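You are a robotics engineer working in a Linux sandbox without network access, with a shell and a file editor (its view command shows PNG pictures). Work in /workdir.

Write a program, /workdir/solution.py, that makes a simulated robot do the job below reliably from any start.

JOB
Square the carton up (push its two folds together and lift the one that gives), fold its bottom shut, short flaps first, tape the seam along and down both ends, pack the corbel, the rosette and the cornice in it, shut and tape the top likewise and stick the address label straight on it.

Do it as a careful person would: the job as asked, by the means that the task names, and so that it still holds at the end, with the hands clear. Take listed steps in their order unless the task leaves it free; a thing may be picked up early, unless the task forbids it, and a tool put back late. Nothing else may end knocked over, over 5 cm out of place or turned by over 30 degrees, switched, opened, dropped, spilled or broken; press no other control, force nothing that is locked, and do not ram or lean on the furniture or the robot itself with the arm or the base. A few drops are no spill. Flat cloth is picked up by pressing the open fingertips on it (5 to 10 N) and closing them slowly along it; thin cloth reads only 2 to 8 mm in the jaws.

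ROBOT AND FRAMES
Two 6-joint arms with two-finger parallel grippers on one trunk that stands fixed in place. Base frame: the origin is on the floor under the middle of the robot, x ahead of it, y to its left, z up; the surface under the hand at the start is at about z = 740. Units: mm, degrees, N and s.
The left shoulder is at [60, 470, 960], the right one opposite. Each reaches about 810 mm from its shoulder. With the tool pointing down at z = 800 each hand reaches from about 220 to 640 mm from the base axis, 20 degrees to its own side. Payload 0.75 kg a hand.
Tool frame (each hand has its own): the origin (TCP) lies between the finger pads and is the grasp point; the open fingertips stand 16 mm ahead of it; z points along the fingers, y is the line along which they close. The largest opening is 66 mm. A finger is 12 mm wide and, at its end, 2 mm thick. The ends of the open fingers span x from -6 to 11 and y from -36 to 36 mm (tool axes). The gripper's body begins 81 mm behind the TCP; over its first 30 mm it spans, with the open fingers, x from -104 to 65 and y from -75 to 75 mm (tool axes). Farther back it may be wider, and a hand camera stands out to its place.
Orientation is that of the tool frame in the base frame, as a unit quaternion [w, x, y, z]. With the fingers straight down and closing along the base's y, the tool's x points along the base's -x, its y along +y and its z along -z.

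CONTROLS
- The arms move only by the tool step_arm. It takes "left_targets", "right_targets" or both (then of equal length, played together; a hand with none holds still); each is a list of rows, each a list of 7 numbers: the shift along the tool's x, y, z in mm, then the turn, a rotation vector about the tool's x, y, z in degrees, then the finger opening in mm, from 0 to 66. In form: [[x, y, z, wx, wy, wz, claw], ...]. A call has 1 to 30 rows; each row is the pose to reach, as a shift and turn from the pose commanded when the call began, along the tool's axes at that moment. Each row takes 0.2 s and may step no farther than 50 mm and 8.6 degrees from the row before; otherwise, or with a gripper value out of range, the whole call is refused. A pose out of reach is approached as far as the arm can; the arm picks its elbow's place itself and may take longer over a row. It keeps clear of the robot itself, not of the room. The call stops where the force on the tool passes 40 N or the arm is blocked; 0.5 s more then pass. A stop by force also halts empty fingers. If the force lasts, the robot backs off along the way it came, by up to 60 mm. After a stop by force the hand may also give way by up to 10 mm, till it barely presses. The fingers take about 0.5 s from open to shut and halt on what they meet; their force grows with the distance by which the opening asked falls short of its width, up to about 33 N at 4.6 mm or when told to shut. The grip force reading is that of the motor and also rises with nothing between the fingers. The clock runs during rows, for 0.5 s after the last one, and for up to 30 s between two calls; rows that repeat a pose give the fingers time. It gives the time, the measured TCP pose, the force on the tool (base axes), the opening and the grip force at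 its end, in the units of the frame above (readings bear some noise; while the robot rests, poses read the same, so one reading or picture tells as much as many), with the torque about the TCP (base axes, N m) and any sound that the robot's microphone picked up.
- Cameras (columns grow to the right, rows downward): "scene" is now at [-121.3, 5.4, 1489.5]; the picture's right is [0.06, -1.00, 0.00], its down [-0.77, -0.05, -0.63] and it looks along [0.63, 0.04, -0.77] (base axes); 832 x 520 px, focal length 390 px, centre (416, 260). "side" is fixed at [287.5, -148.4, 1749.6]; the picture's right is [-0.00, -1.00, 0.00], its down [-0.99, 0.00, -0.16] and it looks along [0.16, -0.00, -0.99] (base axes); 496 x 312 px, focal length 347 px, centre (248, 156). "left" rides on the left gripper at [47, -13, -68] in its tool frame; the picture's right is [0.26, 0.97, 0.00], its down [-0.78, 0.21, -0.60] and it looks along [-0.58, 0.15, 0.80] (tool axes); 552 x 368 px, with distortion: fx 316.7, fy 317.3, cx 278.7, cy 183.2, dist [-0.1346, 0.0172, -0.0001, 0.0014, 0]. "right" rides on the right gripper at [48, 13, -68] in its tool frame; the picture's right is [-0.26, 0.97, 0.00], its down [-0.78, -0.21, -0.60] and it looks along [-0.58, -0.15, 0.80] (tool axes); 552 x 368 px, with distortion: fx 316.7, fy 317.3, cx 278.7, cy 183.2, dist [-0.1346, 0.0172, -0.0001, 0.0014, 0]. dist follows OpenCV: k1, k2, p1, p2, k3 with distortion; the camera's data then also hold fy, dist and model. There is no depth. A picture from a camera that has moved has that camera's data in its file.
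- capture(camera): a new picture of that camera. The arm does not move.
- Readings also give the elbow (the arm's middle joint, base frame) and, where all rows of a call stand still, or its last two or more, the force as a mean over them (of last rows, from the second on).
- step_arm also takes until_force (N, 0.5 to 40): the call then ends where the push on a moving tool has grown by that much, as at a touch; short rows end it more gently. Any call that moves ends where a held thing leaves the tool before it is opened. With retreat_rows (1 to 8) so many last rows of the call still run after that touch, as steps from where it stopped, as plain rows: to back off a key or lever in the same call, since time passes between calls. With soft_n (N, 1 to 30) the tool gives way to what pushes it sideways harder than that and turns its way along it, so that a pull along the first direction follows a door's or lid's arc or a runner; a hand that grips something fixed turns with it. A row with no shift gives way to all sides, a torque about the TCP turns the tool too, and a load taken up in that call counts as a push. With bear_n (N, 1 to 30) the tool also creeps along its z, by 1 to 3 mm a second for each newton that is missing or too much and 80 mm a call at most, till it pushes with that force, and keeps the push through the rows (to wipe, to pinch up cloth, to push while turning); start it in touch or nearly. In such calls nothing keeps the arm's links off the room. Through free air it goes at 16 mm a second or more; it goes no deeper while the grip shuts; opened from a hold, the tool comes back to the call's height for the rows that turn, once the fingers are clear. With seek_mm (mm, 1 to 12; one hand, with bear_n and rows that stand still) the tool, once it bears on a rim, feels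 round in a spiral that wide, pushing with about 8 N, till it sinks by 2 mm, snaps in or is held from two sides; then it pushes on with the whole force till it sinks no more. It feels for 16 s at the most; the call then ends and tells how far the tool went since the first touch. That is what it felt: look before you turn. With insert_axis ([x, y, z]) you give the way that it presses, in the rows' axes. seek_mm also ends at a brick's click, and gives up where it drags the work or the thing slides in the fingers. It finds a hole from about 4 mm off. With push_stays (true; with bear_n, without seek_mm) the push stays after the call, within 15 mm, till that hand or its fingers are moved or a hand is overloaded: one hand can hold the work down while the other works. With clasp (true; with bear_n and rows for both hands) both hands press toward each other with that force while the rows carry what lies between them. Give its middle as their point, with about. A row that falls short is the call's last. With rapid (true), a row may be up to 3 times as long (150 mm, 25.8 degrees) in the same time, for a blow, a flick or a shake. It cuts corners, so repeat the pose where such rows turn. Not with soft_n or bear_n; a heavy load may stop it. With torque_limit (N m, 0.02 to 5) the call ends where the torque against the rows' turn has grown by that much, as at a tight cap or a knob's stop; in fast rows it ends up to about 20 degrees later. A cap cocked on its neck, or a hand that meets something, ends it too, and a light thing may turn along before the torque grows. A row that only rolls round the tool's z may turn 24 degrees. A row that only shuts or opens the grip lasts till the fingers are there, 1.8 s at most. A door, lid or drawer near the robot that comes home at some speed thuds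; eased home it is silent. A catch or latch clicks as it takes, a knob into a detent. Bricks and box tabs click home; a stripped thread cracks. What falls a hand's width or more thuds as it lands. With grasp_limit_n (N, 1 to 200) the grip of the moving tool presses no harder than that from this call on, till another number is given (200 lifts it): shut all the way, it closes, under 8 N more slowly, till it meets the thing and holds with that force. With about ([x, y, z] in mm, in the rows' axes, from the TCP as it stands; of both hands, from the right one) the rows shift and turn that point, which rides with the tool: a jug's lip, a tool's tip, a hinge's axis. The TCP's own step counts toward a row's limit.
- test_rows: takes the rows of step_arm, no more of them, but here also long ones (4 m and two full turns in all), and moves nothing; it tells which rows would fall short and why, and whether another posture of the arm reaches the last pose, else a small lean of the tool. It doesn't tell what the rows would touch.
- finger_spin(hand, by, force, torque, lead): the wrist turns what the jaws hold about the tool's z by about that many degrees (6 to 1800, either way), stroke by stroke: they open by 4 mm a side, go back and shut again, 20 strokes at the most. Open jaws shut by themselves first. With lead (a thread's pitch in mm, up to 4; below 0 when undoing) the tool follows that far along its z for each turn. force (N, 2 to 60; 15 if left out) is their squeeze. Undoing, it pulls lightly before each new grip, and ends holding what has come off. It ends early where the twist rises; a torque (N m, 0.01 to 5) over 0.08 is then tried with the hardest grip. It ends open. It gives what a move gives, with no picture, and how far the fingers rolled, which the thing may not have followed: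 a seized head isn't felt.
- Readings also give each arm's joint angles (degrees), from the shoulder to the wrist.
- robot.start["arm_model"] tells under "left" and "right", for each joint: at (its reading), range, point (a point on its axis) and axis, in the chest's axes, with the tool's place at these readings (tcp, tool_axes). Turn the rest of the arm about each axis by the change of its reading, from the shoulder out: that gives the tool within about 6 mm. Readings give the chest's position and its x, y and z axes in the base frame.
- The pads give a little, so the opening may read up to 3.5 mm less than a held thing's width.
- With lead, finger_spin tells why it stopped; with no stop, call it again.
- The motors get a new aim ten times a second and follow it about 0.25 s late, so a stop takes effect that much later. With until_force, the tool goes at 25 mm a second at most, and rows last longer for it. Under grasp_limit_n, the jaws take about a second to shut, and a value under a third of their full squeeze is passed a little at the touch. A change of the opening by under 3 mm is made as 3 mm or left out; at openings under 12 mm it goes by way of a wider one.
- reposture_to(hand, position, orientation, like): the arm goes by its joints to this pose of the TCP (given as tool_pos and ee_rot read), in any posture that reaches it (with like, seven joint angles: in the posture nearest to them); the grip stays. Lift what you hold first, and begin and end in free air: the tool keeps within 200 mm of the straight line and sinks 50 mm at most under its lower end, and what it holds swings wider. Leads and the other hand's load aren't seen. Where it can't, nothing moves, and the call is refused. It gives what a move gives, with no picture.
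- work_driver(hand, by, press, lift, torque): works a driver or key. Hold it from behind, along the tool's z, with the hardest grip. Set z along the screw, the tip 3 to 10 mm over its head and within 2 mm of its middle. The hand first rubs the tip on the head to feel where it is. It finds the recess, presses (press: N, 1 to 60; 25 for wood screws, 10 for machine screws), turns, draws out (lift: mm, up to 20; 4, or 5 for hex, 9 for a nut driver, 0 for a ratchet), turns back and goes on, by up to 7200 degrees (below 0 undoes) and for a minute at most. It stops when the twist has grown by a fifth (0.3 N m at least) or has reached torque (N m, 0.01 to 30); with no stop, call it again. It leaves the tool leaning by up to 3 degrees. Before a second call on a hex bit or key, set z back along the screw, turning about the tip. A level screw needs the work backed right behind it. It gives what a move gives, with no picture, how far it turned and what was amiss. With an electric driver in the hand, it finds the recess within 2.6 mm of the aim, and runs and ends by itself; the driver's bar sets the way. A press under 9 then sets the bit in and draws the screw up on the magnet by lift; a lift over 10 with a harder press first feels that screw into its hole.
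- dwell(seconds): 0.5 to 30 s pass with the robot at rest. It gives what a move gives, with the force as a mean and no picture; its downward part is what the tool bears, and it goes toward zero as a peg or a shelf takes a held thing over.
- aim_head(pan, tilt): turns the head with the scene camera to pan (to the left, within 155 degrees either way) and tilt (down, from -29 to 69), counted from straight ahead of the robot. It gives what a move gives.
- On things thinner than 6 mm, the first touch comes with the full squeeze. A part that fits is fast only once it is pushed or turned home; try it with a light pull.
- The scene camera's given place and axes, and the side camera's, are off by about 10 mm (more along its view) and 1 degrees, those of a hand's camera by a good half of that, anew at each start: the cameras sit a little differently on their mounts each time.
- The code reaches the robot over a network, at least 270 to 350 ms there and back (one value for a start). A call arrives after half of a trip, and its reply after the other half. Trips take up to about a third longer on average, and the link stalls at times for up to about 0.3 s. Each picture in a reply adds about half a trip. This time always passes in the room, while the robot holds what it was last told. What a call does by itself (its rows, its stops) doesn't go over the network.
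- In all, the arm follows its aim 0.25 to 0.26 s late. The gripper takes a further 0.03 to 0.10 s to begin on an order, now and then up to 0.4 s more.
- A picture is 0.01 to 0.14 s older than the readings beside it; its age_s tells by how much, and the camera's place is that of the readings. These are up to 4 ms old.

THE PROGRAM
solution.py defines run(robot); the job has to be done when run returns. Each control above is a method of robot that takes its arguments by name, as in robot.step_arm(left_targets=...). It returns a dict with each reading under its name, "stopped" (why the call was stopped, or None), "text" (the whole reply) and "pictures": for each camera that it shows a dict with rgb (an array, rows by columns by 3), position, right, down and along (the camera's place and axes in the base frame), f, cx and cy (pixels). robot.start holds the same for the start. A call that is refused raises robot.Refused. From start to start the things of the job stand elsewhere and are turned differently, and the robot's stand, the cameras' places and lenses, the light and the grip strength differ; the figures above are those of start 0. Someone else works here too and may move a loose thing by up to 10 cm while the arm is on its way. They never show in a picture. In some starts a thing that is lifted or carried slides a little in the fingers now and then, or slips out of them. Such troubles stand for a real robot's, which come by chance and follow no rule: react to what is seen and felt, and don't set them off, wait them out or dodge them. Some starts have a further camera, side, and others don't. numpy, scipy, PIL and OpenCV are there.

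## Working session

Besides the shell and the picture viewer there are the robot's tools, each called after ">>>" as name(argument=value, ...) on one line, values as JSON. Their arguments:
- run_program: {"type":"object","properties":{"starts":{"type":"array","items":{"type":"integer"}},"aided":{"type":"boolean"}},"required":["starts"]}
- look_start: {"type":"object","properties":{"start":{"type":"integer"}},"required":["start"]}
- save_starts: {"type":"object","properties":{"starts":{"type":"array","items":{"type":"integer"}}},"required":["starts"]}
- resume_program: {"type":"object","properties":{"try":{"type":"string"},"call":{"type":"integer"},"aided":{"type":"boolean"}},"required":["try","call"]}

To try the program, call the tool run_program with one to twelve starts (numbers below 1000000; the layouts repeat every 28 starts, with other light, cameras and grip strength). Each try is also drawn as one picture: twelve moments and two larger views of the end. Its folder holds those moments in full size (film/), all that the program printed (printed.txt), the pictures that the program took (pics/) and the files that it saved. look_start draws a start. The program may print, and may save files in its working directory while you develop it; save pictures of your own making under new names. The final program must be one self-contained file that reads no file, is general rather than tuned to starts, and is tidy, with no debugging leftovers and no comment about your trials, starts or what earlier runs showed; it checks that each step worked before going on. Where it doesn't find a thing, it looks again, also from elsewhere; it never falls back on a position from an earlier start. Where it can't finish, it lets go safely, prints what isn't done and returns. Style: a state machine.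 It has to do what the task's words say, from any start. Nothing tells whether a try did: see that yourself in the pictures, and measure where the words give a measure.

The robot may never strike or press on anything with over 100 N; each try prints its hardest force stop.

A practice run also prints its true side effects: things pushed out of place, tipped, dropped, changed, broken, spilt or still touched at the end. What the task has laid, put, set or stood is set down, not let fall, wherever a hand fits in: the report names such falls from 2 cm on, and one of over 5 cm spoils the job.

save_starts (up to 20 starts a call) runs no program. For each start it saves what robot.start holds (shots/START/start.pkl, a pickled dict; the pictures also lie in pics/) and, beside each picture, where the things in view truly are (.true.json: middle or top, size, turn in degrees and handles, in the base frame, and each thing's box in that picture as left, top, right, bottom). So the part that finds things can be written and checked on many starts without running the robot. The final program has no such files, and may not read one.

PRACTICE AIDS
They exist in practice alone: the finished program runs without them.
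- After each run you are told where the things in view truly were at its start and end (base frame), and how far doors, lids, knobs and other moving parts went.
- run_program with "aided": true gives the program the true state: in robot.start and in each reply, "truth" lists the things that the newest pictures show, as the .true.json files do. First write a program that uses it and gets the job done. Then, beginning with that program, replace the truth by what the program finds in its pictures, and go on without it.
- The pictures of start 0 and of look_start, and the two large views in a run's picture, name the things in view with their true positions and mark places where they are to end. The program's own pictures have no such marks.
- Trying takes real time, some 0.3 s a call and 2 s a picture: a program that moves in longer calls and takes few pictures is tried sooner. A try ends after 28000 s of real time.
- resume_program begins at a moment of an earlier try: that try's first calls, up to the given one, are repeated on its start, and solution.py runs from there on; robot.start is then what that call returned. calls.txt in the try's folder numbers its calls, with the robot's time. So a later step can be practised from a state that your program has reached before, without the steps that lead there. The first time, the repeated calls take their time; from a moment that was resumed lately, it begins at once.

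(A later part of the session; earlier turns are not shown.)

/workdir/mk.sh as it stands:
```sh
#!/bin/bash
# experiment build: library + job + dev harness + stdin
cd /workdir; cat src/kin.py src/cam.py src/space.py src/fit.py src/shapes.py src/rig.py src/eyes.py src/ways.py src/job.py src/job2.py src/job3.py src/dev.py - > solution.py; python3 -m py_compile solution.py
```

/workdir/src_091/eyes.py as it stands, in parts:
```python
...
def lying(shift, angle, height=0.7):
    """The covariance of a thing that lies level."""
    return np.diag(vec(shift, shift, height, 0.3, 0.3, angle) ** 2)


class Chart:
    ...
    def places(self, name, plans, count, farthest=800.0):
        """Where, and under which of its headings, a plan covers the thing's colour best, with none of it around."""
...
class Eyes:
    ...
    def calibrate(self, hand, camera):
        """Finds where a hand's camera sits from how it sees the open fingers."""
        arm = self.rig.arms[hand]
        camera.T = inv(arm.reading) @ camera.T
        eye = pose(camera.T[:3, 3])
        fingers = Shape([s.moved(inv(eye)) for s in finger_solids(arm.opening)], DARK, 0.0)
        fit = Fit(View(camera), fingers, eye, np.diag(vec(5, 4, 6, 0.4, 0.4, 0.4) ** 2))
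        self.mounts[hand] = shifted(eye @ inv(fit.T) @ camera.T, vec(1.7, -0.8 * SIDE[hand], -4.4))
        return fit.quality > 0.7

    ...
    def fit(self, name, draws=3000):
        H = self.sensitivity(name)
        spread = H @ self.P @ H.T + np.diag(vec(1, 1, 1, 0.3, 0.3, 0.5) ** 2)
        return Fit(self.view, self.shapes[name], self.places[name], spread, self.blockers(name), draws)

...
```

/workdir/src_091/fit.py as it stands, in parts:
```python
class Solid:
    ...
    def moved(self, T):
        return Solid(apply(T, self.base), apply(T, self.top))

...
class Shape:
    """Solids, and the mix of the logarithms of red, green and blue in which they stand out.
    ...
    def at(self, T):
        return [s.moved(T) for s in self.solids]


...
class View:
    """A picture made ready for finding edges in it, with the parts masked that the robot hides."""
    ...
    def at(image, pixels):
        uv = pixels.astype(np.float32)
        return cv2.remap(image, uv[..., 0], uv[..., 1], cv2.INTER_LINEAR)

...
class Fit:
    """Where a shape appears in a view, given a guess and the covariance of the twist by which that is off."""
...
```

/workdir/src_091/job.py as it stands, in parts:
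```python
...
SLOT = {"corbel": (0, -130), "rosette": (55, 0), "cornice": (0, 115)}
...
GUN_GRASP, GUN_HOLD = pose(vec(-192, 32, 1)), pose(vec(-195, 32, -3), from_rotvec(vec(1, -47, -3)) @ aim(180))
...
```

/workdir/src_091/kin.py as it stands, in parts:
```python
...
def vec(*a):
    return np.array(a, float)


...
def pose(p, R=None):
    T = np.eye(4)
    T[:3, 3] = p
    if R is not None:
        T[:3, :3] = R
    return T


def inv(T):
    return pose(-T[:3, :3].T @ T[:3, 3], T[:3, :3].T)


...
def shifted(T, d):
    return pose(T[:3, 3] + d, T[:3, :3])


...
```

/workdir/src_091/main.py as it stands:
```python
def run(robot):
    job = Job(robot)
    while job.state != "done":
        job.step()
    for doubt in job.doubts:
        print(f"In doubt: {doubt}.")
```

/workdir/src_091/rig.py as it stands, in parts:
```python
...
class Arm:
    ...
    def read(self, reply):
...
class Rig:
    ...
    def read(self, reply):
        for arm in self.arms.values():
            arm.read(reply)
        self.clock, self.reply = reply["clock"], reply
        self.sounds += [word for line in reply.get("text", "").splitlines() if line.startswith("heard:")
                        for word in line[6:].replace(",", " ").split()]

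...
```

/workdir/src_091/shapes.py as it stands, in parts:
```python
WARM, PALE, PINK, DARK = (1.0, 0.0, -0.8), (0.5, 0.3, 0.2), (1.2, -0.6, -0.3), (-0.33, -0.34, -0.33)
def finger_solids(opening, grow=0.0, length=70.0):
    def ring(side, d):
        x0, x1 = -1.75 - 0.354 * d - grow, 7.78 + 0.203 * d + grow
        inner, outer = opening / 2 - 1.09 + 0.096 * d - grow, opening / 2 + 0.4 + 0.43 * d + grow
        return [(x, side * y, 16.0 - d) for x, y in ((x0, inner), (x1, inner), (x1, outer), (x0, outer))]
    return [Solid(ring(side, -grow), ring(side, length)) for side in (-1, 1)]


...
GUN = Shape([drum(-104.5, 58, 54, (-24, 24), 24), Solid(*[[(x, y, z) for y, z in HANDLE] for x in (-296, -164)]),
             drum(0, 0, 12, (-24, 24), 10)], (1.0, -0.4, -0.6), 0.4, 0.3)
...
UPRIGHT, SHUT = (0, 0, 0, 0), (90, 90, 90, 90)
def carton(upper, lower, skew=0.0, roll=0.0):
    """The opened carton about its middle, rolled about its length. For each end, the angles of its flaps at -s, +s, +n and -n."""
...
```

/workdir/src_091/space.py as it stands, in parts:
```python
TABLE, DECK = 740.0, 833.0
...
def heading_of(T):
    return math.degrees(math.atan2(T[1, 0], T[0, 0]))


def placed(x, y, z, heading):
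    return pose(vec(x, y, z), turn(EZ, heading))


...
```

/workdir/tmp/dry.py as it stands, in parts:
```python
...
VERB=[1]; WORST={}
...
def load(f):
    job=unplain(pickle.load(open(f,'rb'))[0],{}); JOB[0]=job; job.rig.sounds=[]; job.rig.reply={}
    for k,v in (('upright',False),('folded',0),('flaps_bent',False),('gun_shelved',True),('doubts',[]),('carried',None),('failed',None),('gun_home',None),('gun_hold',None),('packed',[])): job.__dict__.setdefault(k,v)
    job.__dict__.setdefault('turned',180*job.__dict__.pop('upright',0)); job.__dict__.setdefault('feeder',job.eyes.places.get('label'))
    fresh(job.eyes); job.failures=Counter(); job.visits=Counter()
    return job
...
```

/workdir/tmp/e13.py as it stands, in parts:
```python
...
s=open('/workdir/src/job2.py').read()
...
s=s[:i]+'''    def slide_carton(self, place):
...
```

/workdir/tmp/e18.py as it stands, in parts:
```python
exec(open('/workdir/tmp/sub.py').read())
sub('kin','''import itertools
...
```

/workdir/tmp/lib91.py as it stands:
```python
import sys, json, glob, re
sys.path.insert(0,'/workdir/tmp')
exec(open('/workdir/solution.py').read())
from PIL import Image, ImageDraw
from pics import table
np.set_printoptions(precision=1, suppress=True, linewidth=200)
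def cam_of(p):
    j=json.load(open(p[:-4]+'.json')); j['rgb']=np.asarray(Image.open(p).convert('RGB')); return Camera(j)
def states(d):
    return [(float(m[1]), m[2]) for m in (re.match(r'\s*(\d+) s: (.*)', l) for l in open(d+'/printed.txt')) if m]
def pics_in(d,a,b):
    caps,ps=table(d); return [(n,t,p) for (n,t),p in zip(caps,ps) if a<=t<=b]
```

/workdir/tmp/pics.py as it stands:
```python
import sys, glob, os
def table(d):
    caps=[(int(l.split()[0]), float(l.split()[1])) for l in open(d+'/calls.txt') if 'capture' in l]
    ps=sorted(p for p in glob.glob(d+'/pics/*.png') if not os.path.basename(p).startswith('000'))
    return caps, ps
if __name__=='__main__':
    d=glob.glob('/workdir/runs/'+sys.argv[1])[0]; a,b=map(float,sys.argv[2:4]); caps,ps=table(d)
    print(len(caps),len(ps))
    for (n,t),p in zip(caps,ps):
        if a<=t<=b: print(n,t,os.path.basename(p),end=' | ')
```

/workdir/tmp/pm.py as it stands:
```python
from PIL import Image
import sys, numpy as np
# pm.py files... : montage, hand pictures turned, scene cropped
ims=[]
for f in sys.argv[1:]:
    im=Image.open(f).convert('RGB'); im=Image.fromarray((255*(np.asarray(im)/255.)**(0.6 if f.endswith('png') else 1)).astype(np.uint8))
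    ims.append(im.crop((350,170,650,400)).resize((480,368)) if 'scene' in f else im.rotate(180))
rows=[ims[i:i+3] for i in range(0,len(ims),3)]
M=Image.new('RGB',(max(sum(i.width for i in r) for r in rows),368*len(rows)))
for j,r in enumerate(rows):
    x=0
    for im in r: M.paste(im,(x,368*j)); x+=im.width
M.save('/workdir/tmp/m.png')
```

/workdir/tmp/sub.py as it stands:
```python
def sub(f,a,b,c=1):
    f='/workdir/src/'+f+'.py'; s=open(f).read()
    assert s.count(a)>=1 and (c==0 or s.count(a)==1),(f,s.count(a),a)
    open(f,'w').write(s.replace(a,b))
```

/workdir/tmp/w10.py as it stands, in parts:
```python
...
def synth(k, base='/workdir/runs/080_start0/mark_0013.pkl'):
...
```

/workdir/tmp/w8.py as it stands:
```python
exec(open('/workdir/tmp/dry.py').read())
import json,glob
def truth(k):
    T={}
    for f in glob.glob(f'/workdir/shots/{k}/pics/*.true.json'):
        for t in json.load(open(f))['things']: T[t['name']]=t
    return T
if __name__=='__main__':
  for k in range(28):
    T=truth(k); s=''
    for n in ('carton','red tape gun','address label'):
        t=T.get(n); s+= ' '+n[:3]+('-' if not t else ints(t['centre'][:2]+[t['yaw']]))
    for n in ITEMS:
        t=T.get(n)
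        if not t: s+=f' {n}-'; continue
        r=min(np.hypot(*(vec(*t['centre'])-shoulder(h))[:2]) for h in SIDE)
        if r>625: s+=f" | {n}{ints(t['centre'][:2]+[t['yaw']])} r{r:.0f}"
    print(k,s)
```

```bash
cd /workdir; python3 tmp/pics.py 087_start42 0 1e9 | tr '|' '\n' | grep -E "^ ?(30[0-9]|31[0-9]) " ; sed -n '301,311p' runs/087_start42/calls.txt | awk '{printf "%s:%s ", $1,$2}'; echo; for k in 40 45 47 48 50; do n=$(grep -m1 "rest:1336  l w(-3" runs/087_start$k/trace.txt | cut -d' ' -f1); grep -m3 "put_gun_back" runs/087_start$k/trace.txt | cut -c1-110; done; cat > tmp/x3.py <<'E'
exec(open('/workdir/tmp/lib91.py').read())
import pickle
M=pose(vec(48,13,-68),Rotation.from_matrix(np.c_[(-0.26,0.97,0),(-0.78,-0.21,-0.6),(-0.58,-0.15,0.8)]).as_matrix())
d='/workdir/runs/087_start42'
ps=[x for x in pics_in(d,0,1e9) if 308<=x[0]<=310]
c=cam_of(ps[1][2]); T=c.T@inv(M); print('tool',T[:3,3],'z',T[:3,2]*100,'y',T[:3,1]*100); G=T@inv(GUN_HOLD); print('roller',G[:3,3],'lowest',min(s.corners[:,2].min() for s in GUN.at(G)))
for f in sorted(glob.glob(d+'/mark_*'))[:16:3]+sorted(glob.glob(d+'/mark_*'))[-4:]:
    t=pickle.load(open(f,'rb'))[1].get('red tape gun'); print(f[-8:],t['centre'],t['yaw'],t['tilt'],t['n'])
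import os; os.system('python3 /workdir/tmp/pm.py '+' '.join(x[2] for x in ps[1:])+' /workdir/runs/091_start1034/pics/371_scene.png')
E
python3 tmp/x3.py
```

```text
 308 623.8 347_left.png 
 309 624.4 348_right.png 
 310 624.9 349_scene.png 
 319 642.1 358_scene.png 
301:595.5 302:598.0 303:602.2 304:606.1 305:612.3 306:618.0 307:623.5 308:623.8 309:624.4 310:624.9 311:626.4 
314 tape:2060 put_gun_back:2067  r w(287 -281 61) e(1 2 -9) P(0 0 0) F(7 3 -4) o22  
315 tape:2060 put_gun_back:2067 settled r w(287 -281 61) e(0 -1 -3) P(0 0 0) F(5 3 -8) o22  
316 tape:2060 put_gun_back:2068  r w(292 -277 -28) e(-1 3 -3) P(0 0 0) F(9 6 -3) o22  
364 tape:2060 put_gun_back:2067  r w(245 -250 61) e(1 2 2) P(0 0 0) F(0 1 0) o22  
365 tape:2060 put_gun_back:2067 settled r w(245 -250 61) e(-1 0 -1) P(0 0 0) F(1 1 -1) o22  
366 tape:2060 put_gun_back:2068  r w(249 -244 -29) e(0 2 -1) P(0 0 0) F(9 6 -6) o22  
327 tape:2060 put_gun_back:2067  r w(233 -271 61) e(2 5 -2) P(0 0 0) F(1 0 0) o22  
329 tape:2060 put_gun_back:2067 settled r w(233 -271 61) e(0 -1 -1) P(0 0 0) F(6 4 -7) o22  
330 tape:2060 put_gun_back:2068  r w(238 -266 -28) e(1 3 -2) P(0 0 0) F(9 6 -6) o22  
329 tape:2060 put_gun_back:2067  r w(262 -280 61) e(0 -1 -5) P(0 0 0) F(1 0 -2) o22  
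331 tape:2060 put_gun_back:2067 settled r w(262 -280 61) e(0 0 -2) P(0 0 0) F(3 2 -8) o22  
332 tape:2060 put_gun_back:2068  r w(269 -278 -29) e(-2 1 -5) P(0 0 0) F(8 6 -6) o22  
299 tape:2060 put_gun_back:2067  r w(345 -257 61) e(0 1 -6) P(0 0 0) F(0 0 -2) o22  
301 tape:2060 put_gun_back:2067 settled r w(345 -257 61) e(1 1 -3) P(0 0 0) F(9 6 -6) o22  
302 tape:2060 put_gun_back:2068  r w(398 -182 -29) e(-2 4 -8) P(0 0 0) F(12 10 -4) o22  
tool [ 499.7 -480.1 1003.9] z [-39.8  -8.3 -91.3] y [ 33.7 -93.9  -6.2]
roller [ 568.3 -468.8  818.9] lowest 799.668403908371
0013.pkl [474.0, -489.0, 769.0] 7.0 0 13
0070.pkl [474.0, -489.0, 769.0] 7.0 0 70
0097.pkl [474.0, -489.0, 769.0] 7.0 0 97
0160.pkl [474.0, -489.0, 769.0] 7.0 0 102
0231.pkl [474.0, -489.0, 769.0] 7.0 0 102
0371.pkl [406.0, -319.0, 767.0] -5.0 175 366
0311.pkl [406.0, -319.0, 767.0] -5.0 175 311
0342.pkl [406.0, -319.0, 767.0] -5.0 175 337
0371.pkl [406.0, -319.0, 767.0] -5.0 175 366
0400.pkl [406.0, -319.0, 767.0] -5.0 175 395
```

View /workdir/tmp/m.png

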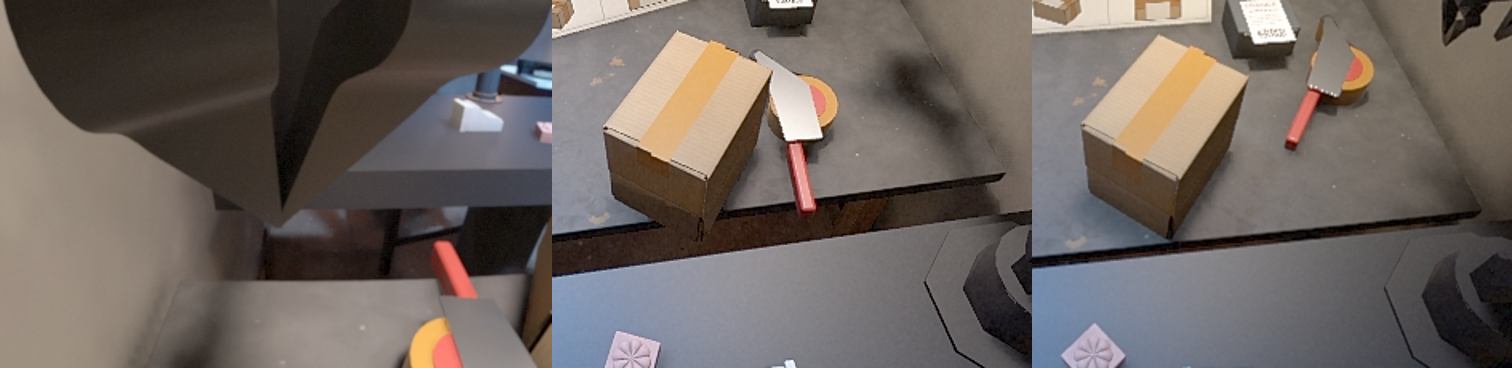

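```bash
cd /workdir; sed -n '/^class Fit/,$p' src/fit.py; grep -n -A12 "^class Shape" src/fit.py | cut -d- -f2-; grep -A6 "^def drum\|^def block\|^class Solid" src/*.py | cut -d- -f2- | head -40; cat > tmp/x4.py <<'E'
exec(open('/workdir/tmp/lib91.py').read())
import time
M=pose(vec(48,13,-68),Rotation.from_matrix(np.c_[(-0.26,0.97,0),(-0.78,-0.21,-0.6),(-0.58,-0.15,0.8)]).as_matrix())
for k in (1021,1012):
    d=f'/workdir/runs/091_start{k}'
    for src in [d+'/pics/000_right.png']+[x[2] for x in pics_in(d,0,40) if 'right' in x[2]][:1]:
        c=cam_of(src); c.T=M.copy(); eye=pose(M[:3,3]); v=View(c); sh=Shape([s.moved(inv(eye)) for s in finger_solids(66.1)],DARK,0.0)
        for dz in (-16,-8,0,8,16):
            t=time.time(); fit=Fit(v,sh,shifted(eye,dz*M[:3,2]),np.diag(vec(5,4,6,0.4,0.4,0.4)**2))
            mount=shifted(eye@inv(fit.T)@c.T,vec(1.7,0.8,-4.4)); print(k,src[-13:],dz,'q%.2f s%.2f'%(fit.quality,fit.score),mount[:3,3]-M[:3,3],'%.1fs'%(time.time()-t))
E
python3 tmp/x4.py
```

```text
class Fit:
    """Where a shape appears in a view, given a guess and the covariance of the twist by which that is off."""

    def __init__(self, view, shape, guess, spread, blockers=(), draws=3000):
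        self.view, self.shape, self.guess, self.spread = view, shape, guess, spread
        self.twist, self.known, self.quality, self.count, self.score = np.zeros(6), np.zeros((6, 6)), 0.0, 0.0, 0.0
        for width, share in ((1.3, 1.0), (0.5, 0.4)):
            self.outline = Outline(view.camera, shape, nudged(guess, self.twist), blockers)
            if len(self.outline.local) > 5:
                starts = self.search(int(draws * share), width) + [self.twist]
                self.score, self.twist, self.known, self.quality, self.count = max(map(self.refine, starts), key=lambda r: r[0])
        self.T = nudged(guess, self.twist)

    def search(self, draws, width):
        """A few different twists that lay the outline on edges of the picture."""
        rng, root = np.random.default_rng(0), np.linalg.cholesky(self.spread)
        z, z0 = rng.normal(size=(draws, 6)) * width, np.linalg.solve(root, self.twist)
        for reach, jitter in ((7, 0.3), (5, 0.15), (3, 0.0)):
            score = self.view.scores(self.outline, self.shape.paint, z @ root.T, reach) - 0.004 * ((z + z0) ** 2).sum(1)
            z = z[np.argsort(-score)[:max(1, draws // 40)]]
            if jitter:
                z = np.vstack([z] + [z + rng.normal(size=z.shape) * jitter * width * f for f in np.linspace(0.2, 1, 20)])
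        starts = []
        for twist in z @ root.T + self.twist:
            if len(starts) < 2 and all(np.abs(self.outline.flow @ (twist - t)).mean() > 3 for t in starts):
                starts.append(twist)
        return starts

    def refine(self, twist):
        o, prior = self.outline, np.linalg.inv(self.spread)
        for reach in (6, 4, 3, 2):
            o.place(nudged(self.guess, twist))
            offset, strength, shows = self.view.edges(o, self.shape, reach)
            J, change = np.einsum("ni,nij->nj", o.normal, o.flow), np.zeros(6)
            for scale in (0.6, 0.4, 0.3):
                miss = offset - J @ change
                w = o.weight * strength / (1 + (miss / (scale * reach)) ** 2) ** 2
                w *= min(1.0, 40.0 / (w.sum() + 1e-6))
                known = J.T @ (J * w[:, None])
                change = np.linalg.solve(known + prior, J.T @ (w * offset) - prior @ twist)
            twist = twist + change
        found = (o.weight * strength * np.exp(-((offset - J @ change) / 1.3) ** 2)).sum()
        shown = (o.weight * shows).sum()
        score = (found + 0.3 * (o.weight.sum() - shown)) / o.weight.sum() - 0.004 * twist @ prior @ twist
        return score, twist, known, found / max(shown, 1.0), found
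51:class Shape:
    """Solids, and the mix of the logarithms of red, green and blue in which they stand out.

    inner weighs the edges inside the outline, doubt those on it where the colours step the wrong way.
    """

    def __init__(self, solids, paint, inner=0.5, doubt=0.0):
        self.solids, self.paint, self.inner, self.doubt = solids, np.float32(paint), inner, doubt

    def at(self, T):
        return [s.moved(T) for s in self.solids]


src/fit.py:class Solid:
    """A convex body between two polygons with the same number of corners."""

    def __init__(self, base, top):
        self.base, self.top = np.array(base, float), np.array(top, float)
        k = len(self.base)
        i, j = np.arange(k), (np.arange(k) + 1) % k
-
src/fit.py:def block(x, y, z):
    return Solid(*[[(x[0], y[0], h), (x[1], y[0], h), (x[1], y[1], h), (x[0], y[1], h)] for h in z])


src/fit.py:def drum(x, y, radius, z, sides=20):
    return Solid(*[[(x + radius * cs(a)[0], y + radius * cs(a)[1], h) for a in np.arange(sides) * 360 / sides] for h in z])


def rod(a, b, radius):
    z = unit(b - a)
    x = unit(np.cross(z, (0.01, 0.02, 1.0)))
1021 000_right.png -16 q0.96 s0.64 [-11.9  -7.2  18.7] 0.3s
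1021 000_right.png -8 q0.47 s0.39 [-6.6 -0.7  4.2] 0.2s
1021 000_right.png 0 q0.44 s0.37 [-3.6  2.5 -2.9] 0.1s
1021 000_right.png 8 q0.40 s0.34 [  2.7   9.4 -17.9] 0.1s
1021 000_right.png 16 q0.40 s0.34 [  3.8  10.9 -21.6] 0.1s
1021 002_right.png -16 q0.98 s0.65 [-12.   -7.1  18.7] 0.2s
1021 002_right.png -8 q0.48 s0.39 [-6.8 -0.8  4.8] 0.1s
1021 002_right.png 0 q0.46 s0.38 [-4.3  2.7 -2.7] 0.1s
1021 002_right.png 8 q0.42 s0.36 [  0.2   7.1 -12.6] 0.1s
1021 002_right.png 16 q0.40 s0.34 [  0.9   7.6 -13.9] 0.1s
1012 000_right.png -16 q0.92 s0.60 [  3.9   4.1 -14.4] 0.2s
1012 000_right.png -8 q0.92 s0.64 [  3.9   4.1 -14.4] 0.1s
1012 000_right.png 0 q0.93 s0.67 [  3.9   4.1 -14.4] 0.1s
1012 000_right.png 8 q0.93 s0.68 [  3.9   4.1 -14.5] 0.1s
1012 000_right.png 16 q0.92 s0.67 [  3.9   4.1 -14.5] 0.1s
1012 013_right.png -16 q0.90 s0.58 [  3.8   4.3 -14.1] 0.2s
1012 013_right.png -8 q0.89 s0.62 [  3.8   4.3 -14.2] 0.1s
1012 013_right.png 0 q0.89 s0.65 [  3.8   4.2 -14.2] 0.1s
1012 013_right.png 8 q0.90 s0.66 [  3.8   4.3 -14.2] 0.2s
1012 013_right.png 16 q0.89 s0.65 [  3.8   4.2 -14.2] 0.1s
```

```bash
cd /workdir; cat tmp/w10.py | cut -c1-220; ls runs/087_start42/eye_03*
```

```text
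from w8 import *
import time
Rig.read=lambda *a:None
def synth(k, base='/workdir/runs/080_start0/mark_0013.pkl'):
    job=load(base); T=truth(k)
    for h in SIDE: job.eyes.errors[h]=np.zeros(6); job.rig.arms[h].correct(np.zeros(6),np.zeros(6))
    job.ways.edge={0:240,15:240,23:240,26:240,27:240,1:290,8:290,14:290,22:340}.get(k,190); job.ways.back=job.ways.edge+465
    for n in ITEMS:
        t=T.get(n)
        if t: job.eyes.places[n]=placed(*t['centre'][:2],740,t['yaw']); job.ways.back=max(job.ways.back,t['centre'][0]+70)
        else: job.eyes.places[n]=placed(*SLOT[n],DECK,90)
    t=T.get('carton')
    if t: job.eyes.places['carton']=placed(*(vec(*t['centre'][:2])+75*vec(*cs(t['yaw']))),740,t['yaw']+90)
    else: job.eyes.places['carton']=placed(job.ways.edge+200,-215,740,0)
    t=T['address label']; job.eyes.places['label']=placed(*t['centre'][:2],815,t['yaw'])
    t=T.get('red tape gun')
    job.eyes.places['gun']=job.gun_home=pose(vec(*t['centre'][:2],769),turn(EZ,t['yaw']))@pose(vec(140.5,-49.5,0)) if t else placed(713,-528,769,14) if k==22 else placed(job.ways.edge+348,-565,769,2)
    return job
def take(self,name,g):
    print('  take',name,g.hand,'sh',g.shift,'a',g.askew,'l',g.lean,'t',g.tilt,end=';') if self.state=='clear_table' and (g.cost>3) else 0; return _take(self,name,g)
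_take=Job.take; Job.take=take
_dn=Job.shove
def dn(self,name): print('  SHOVE',name,end=';'); return _dn(self,name)
Job.shove=dn
if __name__=='__main__':
  for k in map(int,sys.argv[2:]) if len(sys.argv)>2 else range(28):
    t=time.time(); print('###',k,end=' '); job=synth(k); VERB[0]=int(os.environ.get('V',0)); run(job,sys.argv[1]); print(f'{time.time()-t:.0f}s')
runs/087_start42/eye_0319.pkl
runs/087_start42/eye_0321.pkl
runs/087_start42/eye_0323.pkl
runs/087_start42/eye_0325.pkl
runs/087_start42/eye_0327.pkl
runs/087_start42/eye_0330.pkl
runs/087_start42/eye_0333.pkl
runs/087_start42/eye_0336.pkl
runs/087_start42/eye_0348.pkl
runs/087_start42/eye_0350.pkl
runs/087_start42/eye_0352.pkl
runs/087_start42/eye_0354.pkl
runs/087_start42/eye_0356.pkl
runs/087_start42/eye_0359.pkl
runs/087_start42/eye_0362.pkl
runs/087_start42/eye_0365.pkl
runs/087_start42/eye_0377.pkl
runs/087_start42/eye_0379.pkl
runs/087_start42/eye_0381.pkl
runs/087_start42/eye_0383.pkl
runs/087_start42/eye_0385.pkl
runs/087_start42/eye_0388.pkl
runs/087_start42/eye_0391.pkl
runs/087_start42/eye_0394.pkl
```

```bash
cd /workdir; cat > tmp/e19.py <<'E'
exec(open('/workdir/tmp/sub.py').read())
sub('eyes','''        fit = Fit(View(camera), fingers, eye, np.diag(vec(5, 4, 6, 0.4, 0.4, 0.4) ** 2))
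''','''        view, spread = View(camera), np.diag(vec(5, 4, 6, 0.4, 0.4, 0.4) ** 2)
        fit = max((Fit(view, fingers, shifted(eye, depth * camera.T[:3, 2]), spread) for depth in range(-27, 28, 9)),
                  key=lambda fit: fit.quality + fit.score)
''')
E
python3 tmp/e19.py; ./mk.sh <<'E'
E
cat tmp/w8.py | cut -c1-200; cat > tmp/x5.py <<'E'
from w10 import *
for back in (655,715):
    job=synth(5); job.ways.back=back
    for n in ('corbel','rosette'): job.eyes.places[n]=placed(*SLOT[n],DECK,90)
    job.eyes.places['cornice']=placed(645,-218,740,-62); print(back, job.eyes.places['label'][:3,3]); VERB[0]=0
    run(job,'lay_out'); print(job.state)
E
cd tmp; python3 x5.py 2>&1 | tail; python3 pics.py 091_start1013 100 190
```

```text
exec(open('/workdir/tmp/dry.py').read())
import json,glob
def truth(k):
    T={}
    for f in glob.glob(f'/workdir/shots/{k}/pics/*.true.json'):
        for t in json.load(open(f))['things']: T[t['name']]=t
    return T
if __name__=='__main__':
  for k in range(28):
    T=truth(k); s=''
    for n in ('carton','red tape gun','address label'):
        t=T.get(n); s+= ' '+n[:3]+('-' if not t else ints(t['centre'][:2]+[t['yaw']]))
    for n in ITEMS:
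        t=T.get(n)
        if not t: s+=f' {n}-'; continue
        r=min(np.hypot(*(vec(*t['centre'])-shoulder(h))[:2]) for h in SIDE)
        if r>625: s+=f" | {n}{ints(t['centre'][:2]+[t['yaw']])} r{r:.0f}"
    print(k,s)
655 [ 617. -387.  815.]
  SHOVE cornice;TROUBLE the cornice is out of reach ['clear_table:1531', 'fetch:1518', 'dn:23', 'shove:1499']
clear_table
715 [ 617. -387.  815.]
  SHOVE cornice;  take cornice right sh 0 a 14 l 26 t 6;lay_out
14 14
53 122.7 071_right.png | 56 130.6 075_scene.png | 59 141.1 079_right.png | 61 144.1 081_right.png | 77 172.9 100_right.png | 
```

View /workdir/runs/091_start1013/film.png

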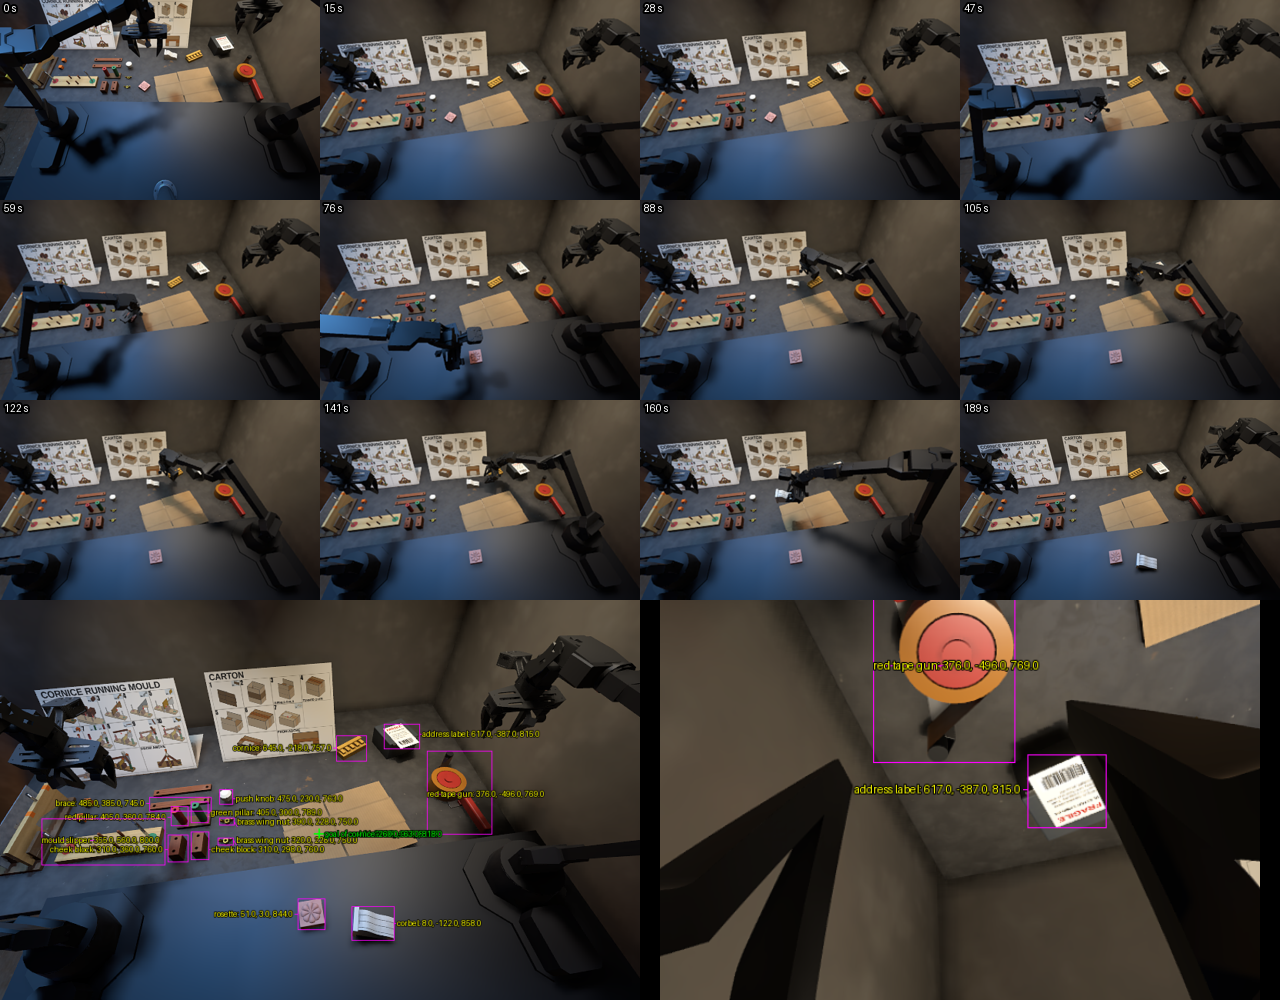

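```bash
cd /workdir; for d in runs/08[579]_start* runs/090*; do sed -n '/^== .* fold_top\|^resumed/,/^== .* tape/p' $d/log.txt | grep " s carton" | head -2 | cut -c1-75 | tr '\n' '|'; echo; done | grep carton; cat > tmp/x6.py <<'E'
exec(open('/workdir/tmp/lib91.py').read())
d='/workdir/runs/091_start1016/pics/'
T0=placed(383,-112,791,-38)
for p,hide in (('740',1),('747',0),('750',0)):
    c=cam_of(d+p+'_scene.png'); v=View(c,[])
    if hide:
        m=np.ones(v.free.shape,np.uint8)
        cv2.fillPoly(m,[np.int32([(350,190),(410,205),(412,243),(448,258),(442,300),(380,310),(350,310)])],0); cv2.fillPoly(m,[np.int32([(455,170),(540,170),(535,230),(495,243),(455,205)])],0)
        v.free=v.free*m
    for up in ((95,98,0,0),(90,90,0,0),(90,48,0,0),(48,48,0,0),(48,90,0,0),(0,0,0,0),(90,48,-6,-4),(95,98,-7,-4)):
        f=Fit(v,carton(up,SHUT),T0,lying(10,4,8)); print(p,up,'q%.2f s%.2f n%d'%(f.quality,f.score,f.count),f.T[:3,3],round(heading_of(f.T)))
E
python3 tmp/x6.py; python3 tmp/pm.py runs/091_start1016/pics/7{40,47}_scene.png
```

```text
  716 s carton ok q0.75 n87 at(379 -131 791) h-41 tw(4 -8 1 0 0 1) err(-3 -|  757 s carton ok q0.82 n84 at(381 -134 791) h-40 tw(3 -4 1 0 0 0) err(-2 -|
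  539 s carton ok q0.65 n75 at(376 -132 792) h-40 tw(0 -8 0 0 0 1) err(2 2 |  580 s carton ok q0.68 n70 at(376 -135 792) h-40 tw(0 -3 0 0 0 0) err(2 1 |
  507 s carton ok q0.65 n69 at(381 -127 791) h-40 tw(2 -4 0 0 0 0) err(4 8 |  548 s carton ok q0.79 n82 at(382 -131 791) h-39 tw(0 -5 0 0 0 1) err(4 6 |
  572 s carton ok q0.76 n70 at(377 -129 792) h-40 tw(1 -7 0 0 0 0) err(-2 2|  615 s carton ok q0.84 n78 at(383 -131 792) h-36 tw(8 -1 1 0 0 4) err(-3 -|
  509 s carton ok q0.68 n55 at(382 -129 791) h-40 tw(1 -5 1 0 0 1) err(2 -1|  553 s carton NO q0.11 n7 at(382 -129 791) h-40 tw(8 4 1 0 0 -3) err(-35 -|
  506 s carton ok q0.73 n66 at(373 -130 792) h-40 tw(1 -7 1 0 0 1) err(0 -1|  547 s carton ok q0.88 n82 at(378 -131 792) h-38 tw(7 -1 1 0 0 2) err(-1 -|
  525 s carton ok q0.77 n61 at(380 -129 792) h-41 tw(2 -6 1 0 0 0) err(-4 0|  565 s carton ok q0.83 n68 at(380 -132 791) h-41 tw(-1 -5 0 0 0 0) err(-3 |
  503 s carton ok q0.73 n66 at(378 -126 792) h-40 tw(0 -4 0 0 0 2) err(2 2 |  536 s carton ok q0.75 n153 at(381 -116 791) h-47 tw(1 0 1 0 0 0) err(0 0 |
  512 s carton ok q0.74 n59 at(377 -128 792) h-38 tw(1 -5 0 0 0 2) err(1 5 |  551 s carton ok q0.85 n70 at(377 -133 791) h-38 tw(-1 -7 0 0 0 0) err(3 3|
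  712 s carton ok q0.74 n75 at(376 -126 792) h-40 tw(1 -4 0 0 0 1) err(-5 2|  752 s carton ok q0.80 n69 at(375 -130 792) h-40 tw(0 -5 0 0 0 0) err(-4 2|
  498 s carton ok q0.75 n75 at(373 -128 791) h-40 tw(0 -7 0 0 0 1) err(-6 1|  528 s carton ok q0.77 n72 at(373 -131 791) h-41 tw(0 -3 0 0 0 0) err(-5 -|
  494 s carton ok q0.68 n80 at(371 -128 792) h-40 tw(0 -7 1 0 0 1) err(0 4 |  525 s carton ok q0.78 n79 at(371 -131 792) h-40 tw(0 -4 0 0 0 0) err(0 3 |
  821 s carton ok q0.74 n63 at(377 -128 792) h-40 tw(2 -4 0 0 0 1) err(4 4 |  854 s carton ok q0.86 n74 at(377 -130 792) h-40 tw(0 -2 0 0 0 0) err(4 3 |
  516 s carton ok q0.67 n68 at(374 -129 791) h-40 tw(-2 -4 0 0 0 0) err(-10|
  554 s carton ok q0.68 n53 at(378 -125 792) h-40 tw(2 -4 0 0 0 0) err(1 -7|  584 s carton ok q0.77 n70 at(378 -127 792) h-40 tw(0 -3 0 0 0 0) err(1 -9|
  530 s carton ok q0.62 n62 at(378 -127 791) h-40 tw(0 -3 0 0 0 0) err(-9 0|
  521 s carton ok q0.70 n81 at(375 -129 792) h-39 tw(0 -7 0 0 0 1) err(-4 2|  553 s carton ok q0.74 n76 at(375 -132 792) h-40 tw(0 -4 0 0 0 0) err(-3 0|
  530 s carton ok q0.69 n78 at(370 -126 792) h-40 tw(-2 -5 0 0 0 1) err(-4 |  565 s carton ok q0.76 n77 at(370 -129 792) h-40 tw(1 -4 0 0 0 0) err(-3 0|
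  506 s carton ok q0.71 n57 at(373 -129 792) h-39 tw(2 -5 1 0 0 2) err(-6 0|  530 s carton ok q0.61 n135 at(371 -153 791) h-31 tw(1 0 1 0 0 0) err(-6 -|
  477 s carton ok q0.63 n73 at(398 -127 792) h-46 tw(0 -6 1 -1 0 1) err(-5 |  507 s carton ok q0.71 n71 at(394 -136 792) h-42 tw(-4 -10 0 0 0 3) err(-4|
  486 s carton ok q0.69 n64 at(377 -129 792) h-40 tw(1 -7 0 0 0 0) err(0 4 |  518 s carton ok q0.80 n71 at(377 -132 792) h-40 tw(0 -4 0 0 0 0) err(0 3 |
  518 s carton ok q0.65 n71 at(373 -127 792) h-39 tw(-3 -2 1 0 0 1) err(-9 |  551 s carton ok q0.75 n78 at(373 -128 791) h-39 tw(-2 -3 0 0 0 0) err(-9 |
  505 s carton ok q0.70 n72 at(375 -125 791) h-39 tw(2 -4 1 0 0 3) err(-6 0|  533 s carton ok q0.79 n72 at(376 -127 791) h-40 tw(0 -4 0 0 0 0) err(-6 -|Traceback (most recent call last):
  File "/workdir/tmp/x6.py", line 1, in <module>
    exec(open('/workdir/tmp/lib91.py').read())
    ~~~~^^^^^^^^^^^^^^^^^^^^^^^^^^^^^^^^^^^^^^
  File "<string>", line 3, in <module>
  File "<string>", line 2474, in <module>
FileNotFoundError: [Errno 2] No such file or directory: '<string>'
```

```bash
cd /workdir; sed -i "s#exec(open('/workdir/solution.py').read())#exec(''.join(open(f'/workdir/src/{n}.py').read() for n in 'kin cam space fit shapes rig eyes ways job job2 job3'.split()))#" tmp/lib91.py; python3 tmp/x6.py; cat tmp/dry.py | cut -c1-200
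```

```text
740 (95, 98, 0, 0) q0.57 s0.38 n69 [ 380.6 -136.7  812. ] -40
740 (90, 90, 0, 0) q0.60 s0.41 n72 [ 381.8 -137.1  810.9] -40
740 (90, 48, 0, 0) q0.52 s0.36 n59 [ 379.6 -136.3  812.4] -40
740 (48, 48, 0, 0) q0.53 s0.38 n65 [ 378.7 -135.8  812.9] -40
740 (48, 90, 0, 0) q0.59 s0.42 n77 [ 380.6 -136.7  811.9] -40
740 (0, 0, 0, 0) q0.51 s0.33 n47 [ 382.7 -138.4  812.8] -40
740 (90, 48, -6, -4) q0.56 s0.39 n64 [ 389.5 -141.2  799.2] -41
740 (95, 98, -7, -4) q0.62 s0.42 n75 [ 390.3 -141.7  799.1] -41
747 (95, 98, 0, 0) q0.54 s0.51 n126 [ 391.8 -121.7  810.9] -38
747 (90, 90, 0, 0) q0.55 s0.51 n125 [ 391.  -121.4  811.5] -38
747 (90, 48, 0, 0) q0.50 s0.48 n110 [ 392.3 -121.6  808.4] -38
747 (48, 48, 0, 0) q0.50 s0.47 n105 [ 393.3 -122.   807. ] -38
747 (48, 90, 0, 0) q0.53 s0.50 n118 [ 392.  -121.7  810.4] -38
747 (0, 0, 0, 0) q0.47 s0.43 n97 [ 391.6 -121.6  813. ] -38
747 (90, 48, -6, -4) q0.65 s0.63 n143 [ 395.3 -122.8  800.2] -38
747 (95, 98, -7, -4) q0.59 s0.57 n138 [ 394.7 -122.8  802.2] -38
750 (95, 98, 0, 0) q0.54 s0.51 n127 [ 391.8 -121.8  810.8] -38
750 (90, 90, 0, 0) q0.54 s0.51 n124 [ 391.1 -121.7  811. ] -38
750 (90, 48, 0, 0) q0.51 s0.48 n111 [ 392.6 -122.   807.5] -38
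750 (48, 48, 0, 0) q0.50 s0.47 n105 [ 393.4 -122.1  807. ] -38
750 (48, 90, 0, 0) q0.53 s0.50 n118 [ 392.1 -121.9  810.2] -38
750 (0, 0, 0, 0) q0.47 s0.43 n97 [ 391.5 -121.5  813. ] -38
750 (90, 48, -6, -4) q0.65 s0.63 n143 [ 395.2 -122.8  800.3] -38
750 (95, 98, -7, -4) q0.59 s0.57 n139 [ 394.5 -122.8  802.4] -38
"""Kinematic dry run: exec this, then job=load(mark) or job=synth(...); run(job, state, until)."""
import pickle, traceback, sys, os
exec(open('/workdir/tmp/lib.py').read())
_s=open('/workdir/src/dev.py').read(); exec(_s[_s.index('def plain('):_s.index('def mark(')])
def ints(v): return '(' + ' '.join(str(int(round(x))) for x in v) + ')'
def DEV_gun(*a): pass
def DEV(*a,**k): pass
VERB=[1]; WORST={}
def here(): return ' '.join(f'{f.name}:{f.lineno}' for f in traceback.extract_stack() if f.filename=='<string>' and hasattr(Job,f.name) and f.name!='step')
def send(self, rows, options):
    info=[]
    for h,r in rows.items():
        a=self.arms[h]; st=0; q4=999; mg=999
        for T in r:
            a.order(T); st=max(st,stretch(a,T)); q4=min(q4,a.q_want[4]); mg=min(mg,margin(a.q_want))
        a.reading=forward(h,a.q_want)[0]; a.at=a.want if not(a.push@JOB[0].rim().vector(1,0,0)<-4.9 and a.load==3 and apply(inv(JOB[0].rim().T)@a.want,a.point)[2]>10) else shifted(a.want,JOB[0].rim().
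        info.append((h,r,st,q4,mg))
    for h,r,st,q4,mg in info:
        a=self.arms[h]; pts=np.vstack([BODY,fingers_at(a.grip),a.cargo])
        o=clearance(np.array([apply(T,pts) for T in (r if len(rows)==1 else r[-1:])]),arm_solids(self.other(h),0.0)).min()
        c=clearance(np.array([apply(T,BODY) for T in r]),JOB[0].eyes.blockers()+[block((JOB[0].ways.edge,1100),(-800,800),(500,TABLE))]).min()
        bad=st>597 or q4<10 or mg<2.5 or o<5 or c<-3
        if VERB[0]>1 or bad and VERB[0]: print('  ','!' if bad else ' ',h[0],len(r),'tip',ints(tip_of(a.want)),f'st{st:.0f} q4 {q4:.0f} m{mg:.0f} other{o:.0f} body{c:.0f}',here())
    self.clock+=0.2*len(r)+0.9; self.sounds+=['rip']; self.reply={'stopped':None,'text':''}
Rig.send=send
def fingers(self,hand,opening,**k):
    a=self.arms[hand]; a.grip=opening; a.opening=opening or (46.5 if JOB[0].state in ('pack','clear_table') else WIDE[0] if JOB[0].state in ('tape','recover') else 3); return a.opening
WIDE=[24]
Rig.fingers=fingers; Rig.wait=lambda *a:None
def touch(self,hand,T,push,reach=12): self.arms[hand].push=np.asarray(push,float); self.move(**{hand:T}); return True
Rig.touch=touch
Eyes.glance=lambda self,s:None; Eyes.spot=lambda self,name,q=0.48,widely=True: widely or name!="label"; Eyes.label_shows=lambda self:True
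JOB=[None]
Rig.settle=lambda *a,**k:None
def fresh(e):
    if 'left joints' in e.errors: return
    n=Eyes(e.rig); k=slice(0,6); n.P[k,k]=e.P[k,k]; n.errors['scene']=e.errors['scene']; e.P,e.slot,e.errors=n.P,n.slot,n.errors
    for a in e.rig.arms.values(): a.offsets=np.zeros(6)
def load(f):
    job=unplain(pickle.load(open(f,'rb'))[0],{}); JOB[0]=job; job.rig.sounds=[]; job.rig.reply={}
    for k,v in (('upright',False),('folded',0),('flaps_bent',False),('gun_shelved',True),('doubts',[]),('carried',None),('failed',None),('gun_home',None),('gun_hold',None),('packed',[])): job.__dict__
    job.__dict__.setdefault('turned',180*job.__dict__.pop('upright',0)); job.__dict__.setdefault('feeder',job.eyes.places.get('label'))
    fresh(job.eyes); job.failures=Counter(); job.visits=Counter()
    return job
def run(job,until=None,most=30):
    for _ in range(most):
        if job.state in (None,until) or not hasattr(job,job.state): break
        t=job.rig.clock; s=job.state
        try: job.state=getattr(job,job.state)()
        except Trouble as e: print('TROUBLE',e,[f'{f.name}:{f.lineno}' for f in traceback.extract_tb(e.__traceback__)[1:]]); return False
        if VERB[0]>1: print('==',s,f'{job.rig.clock-t:.0f}s')
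    return True

TT=Job.tape_tint; Job.tape_tint=lambda self,spots: np.ones(len(spots))
```

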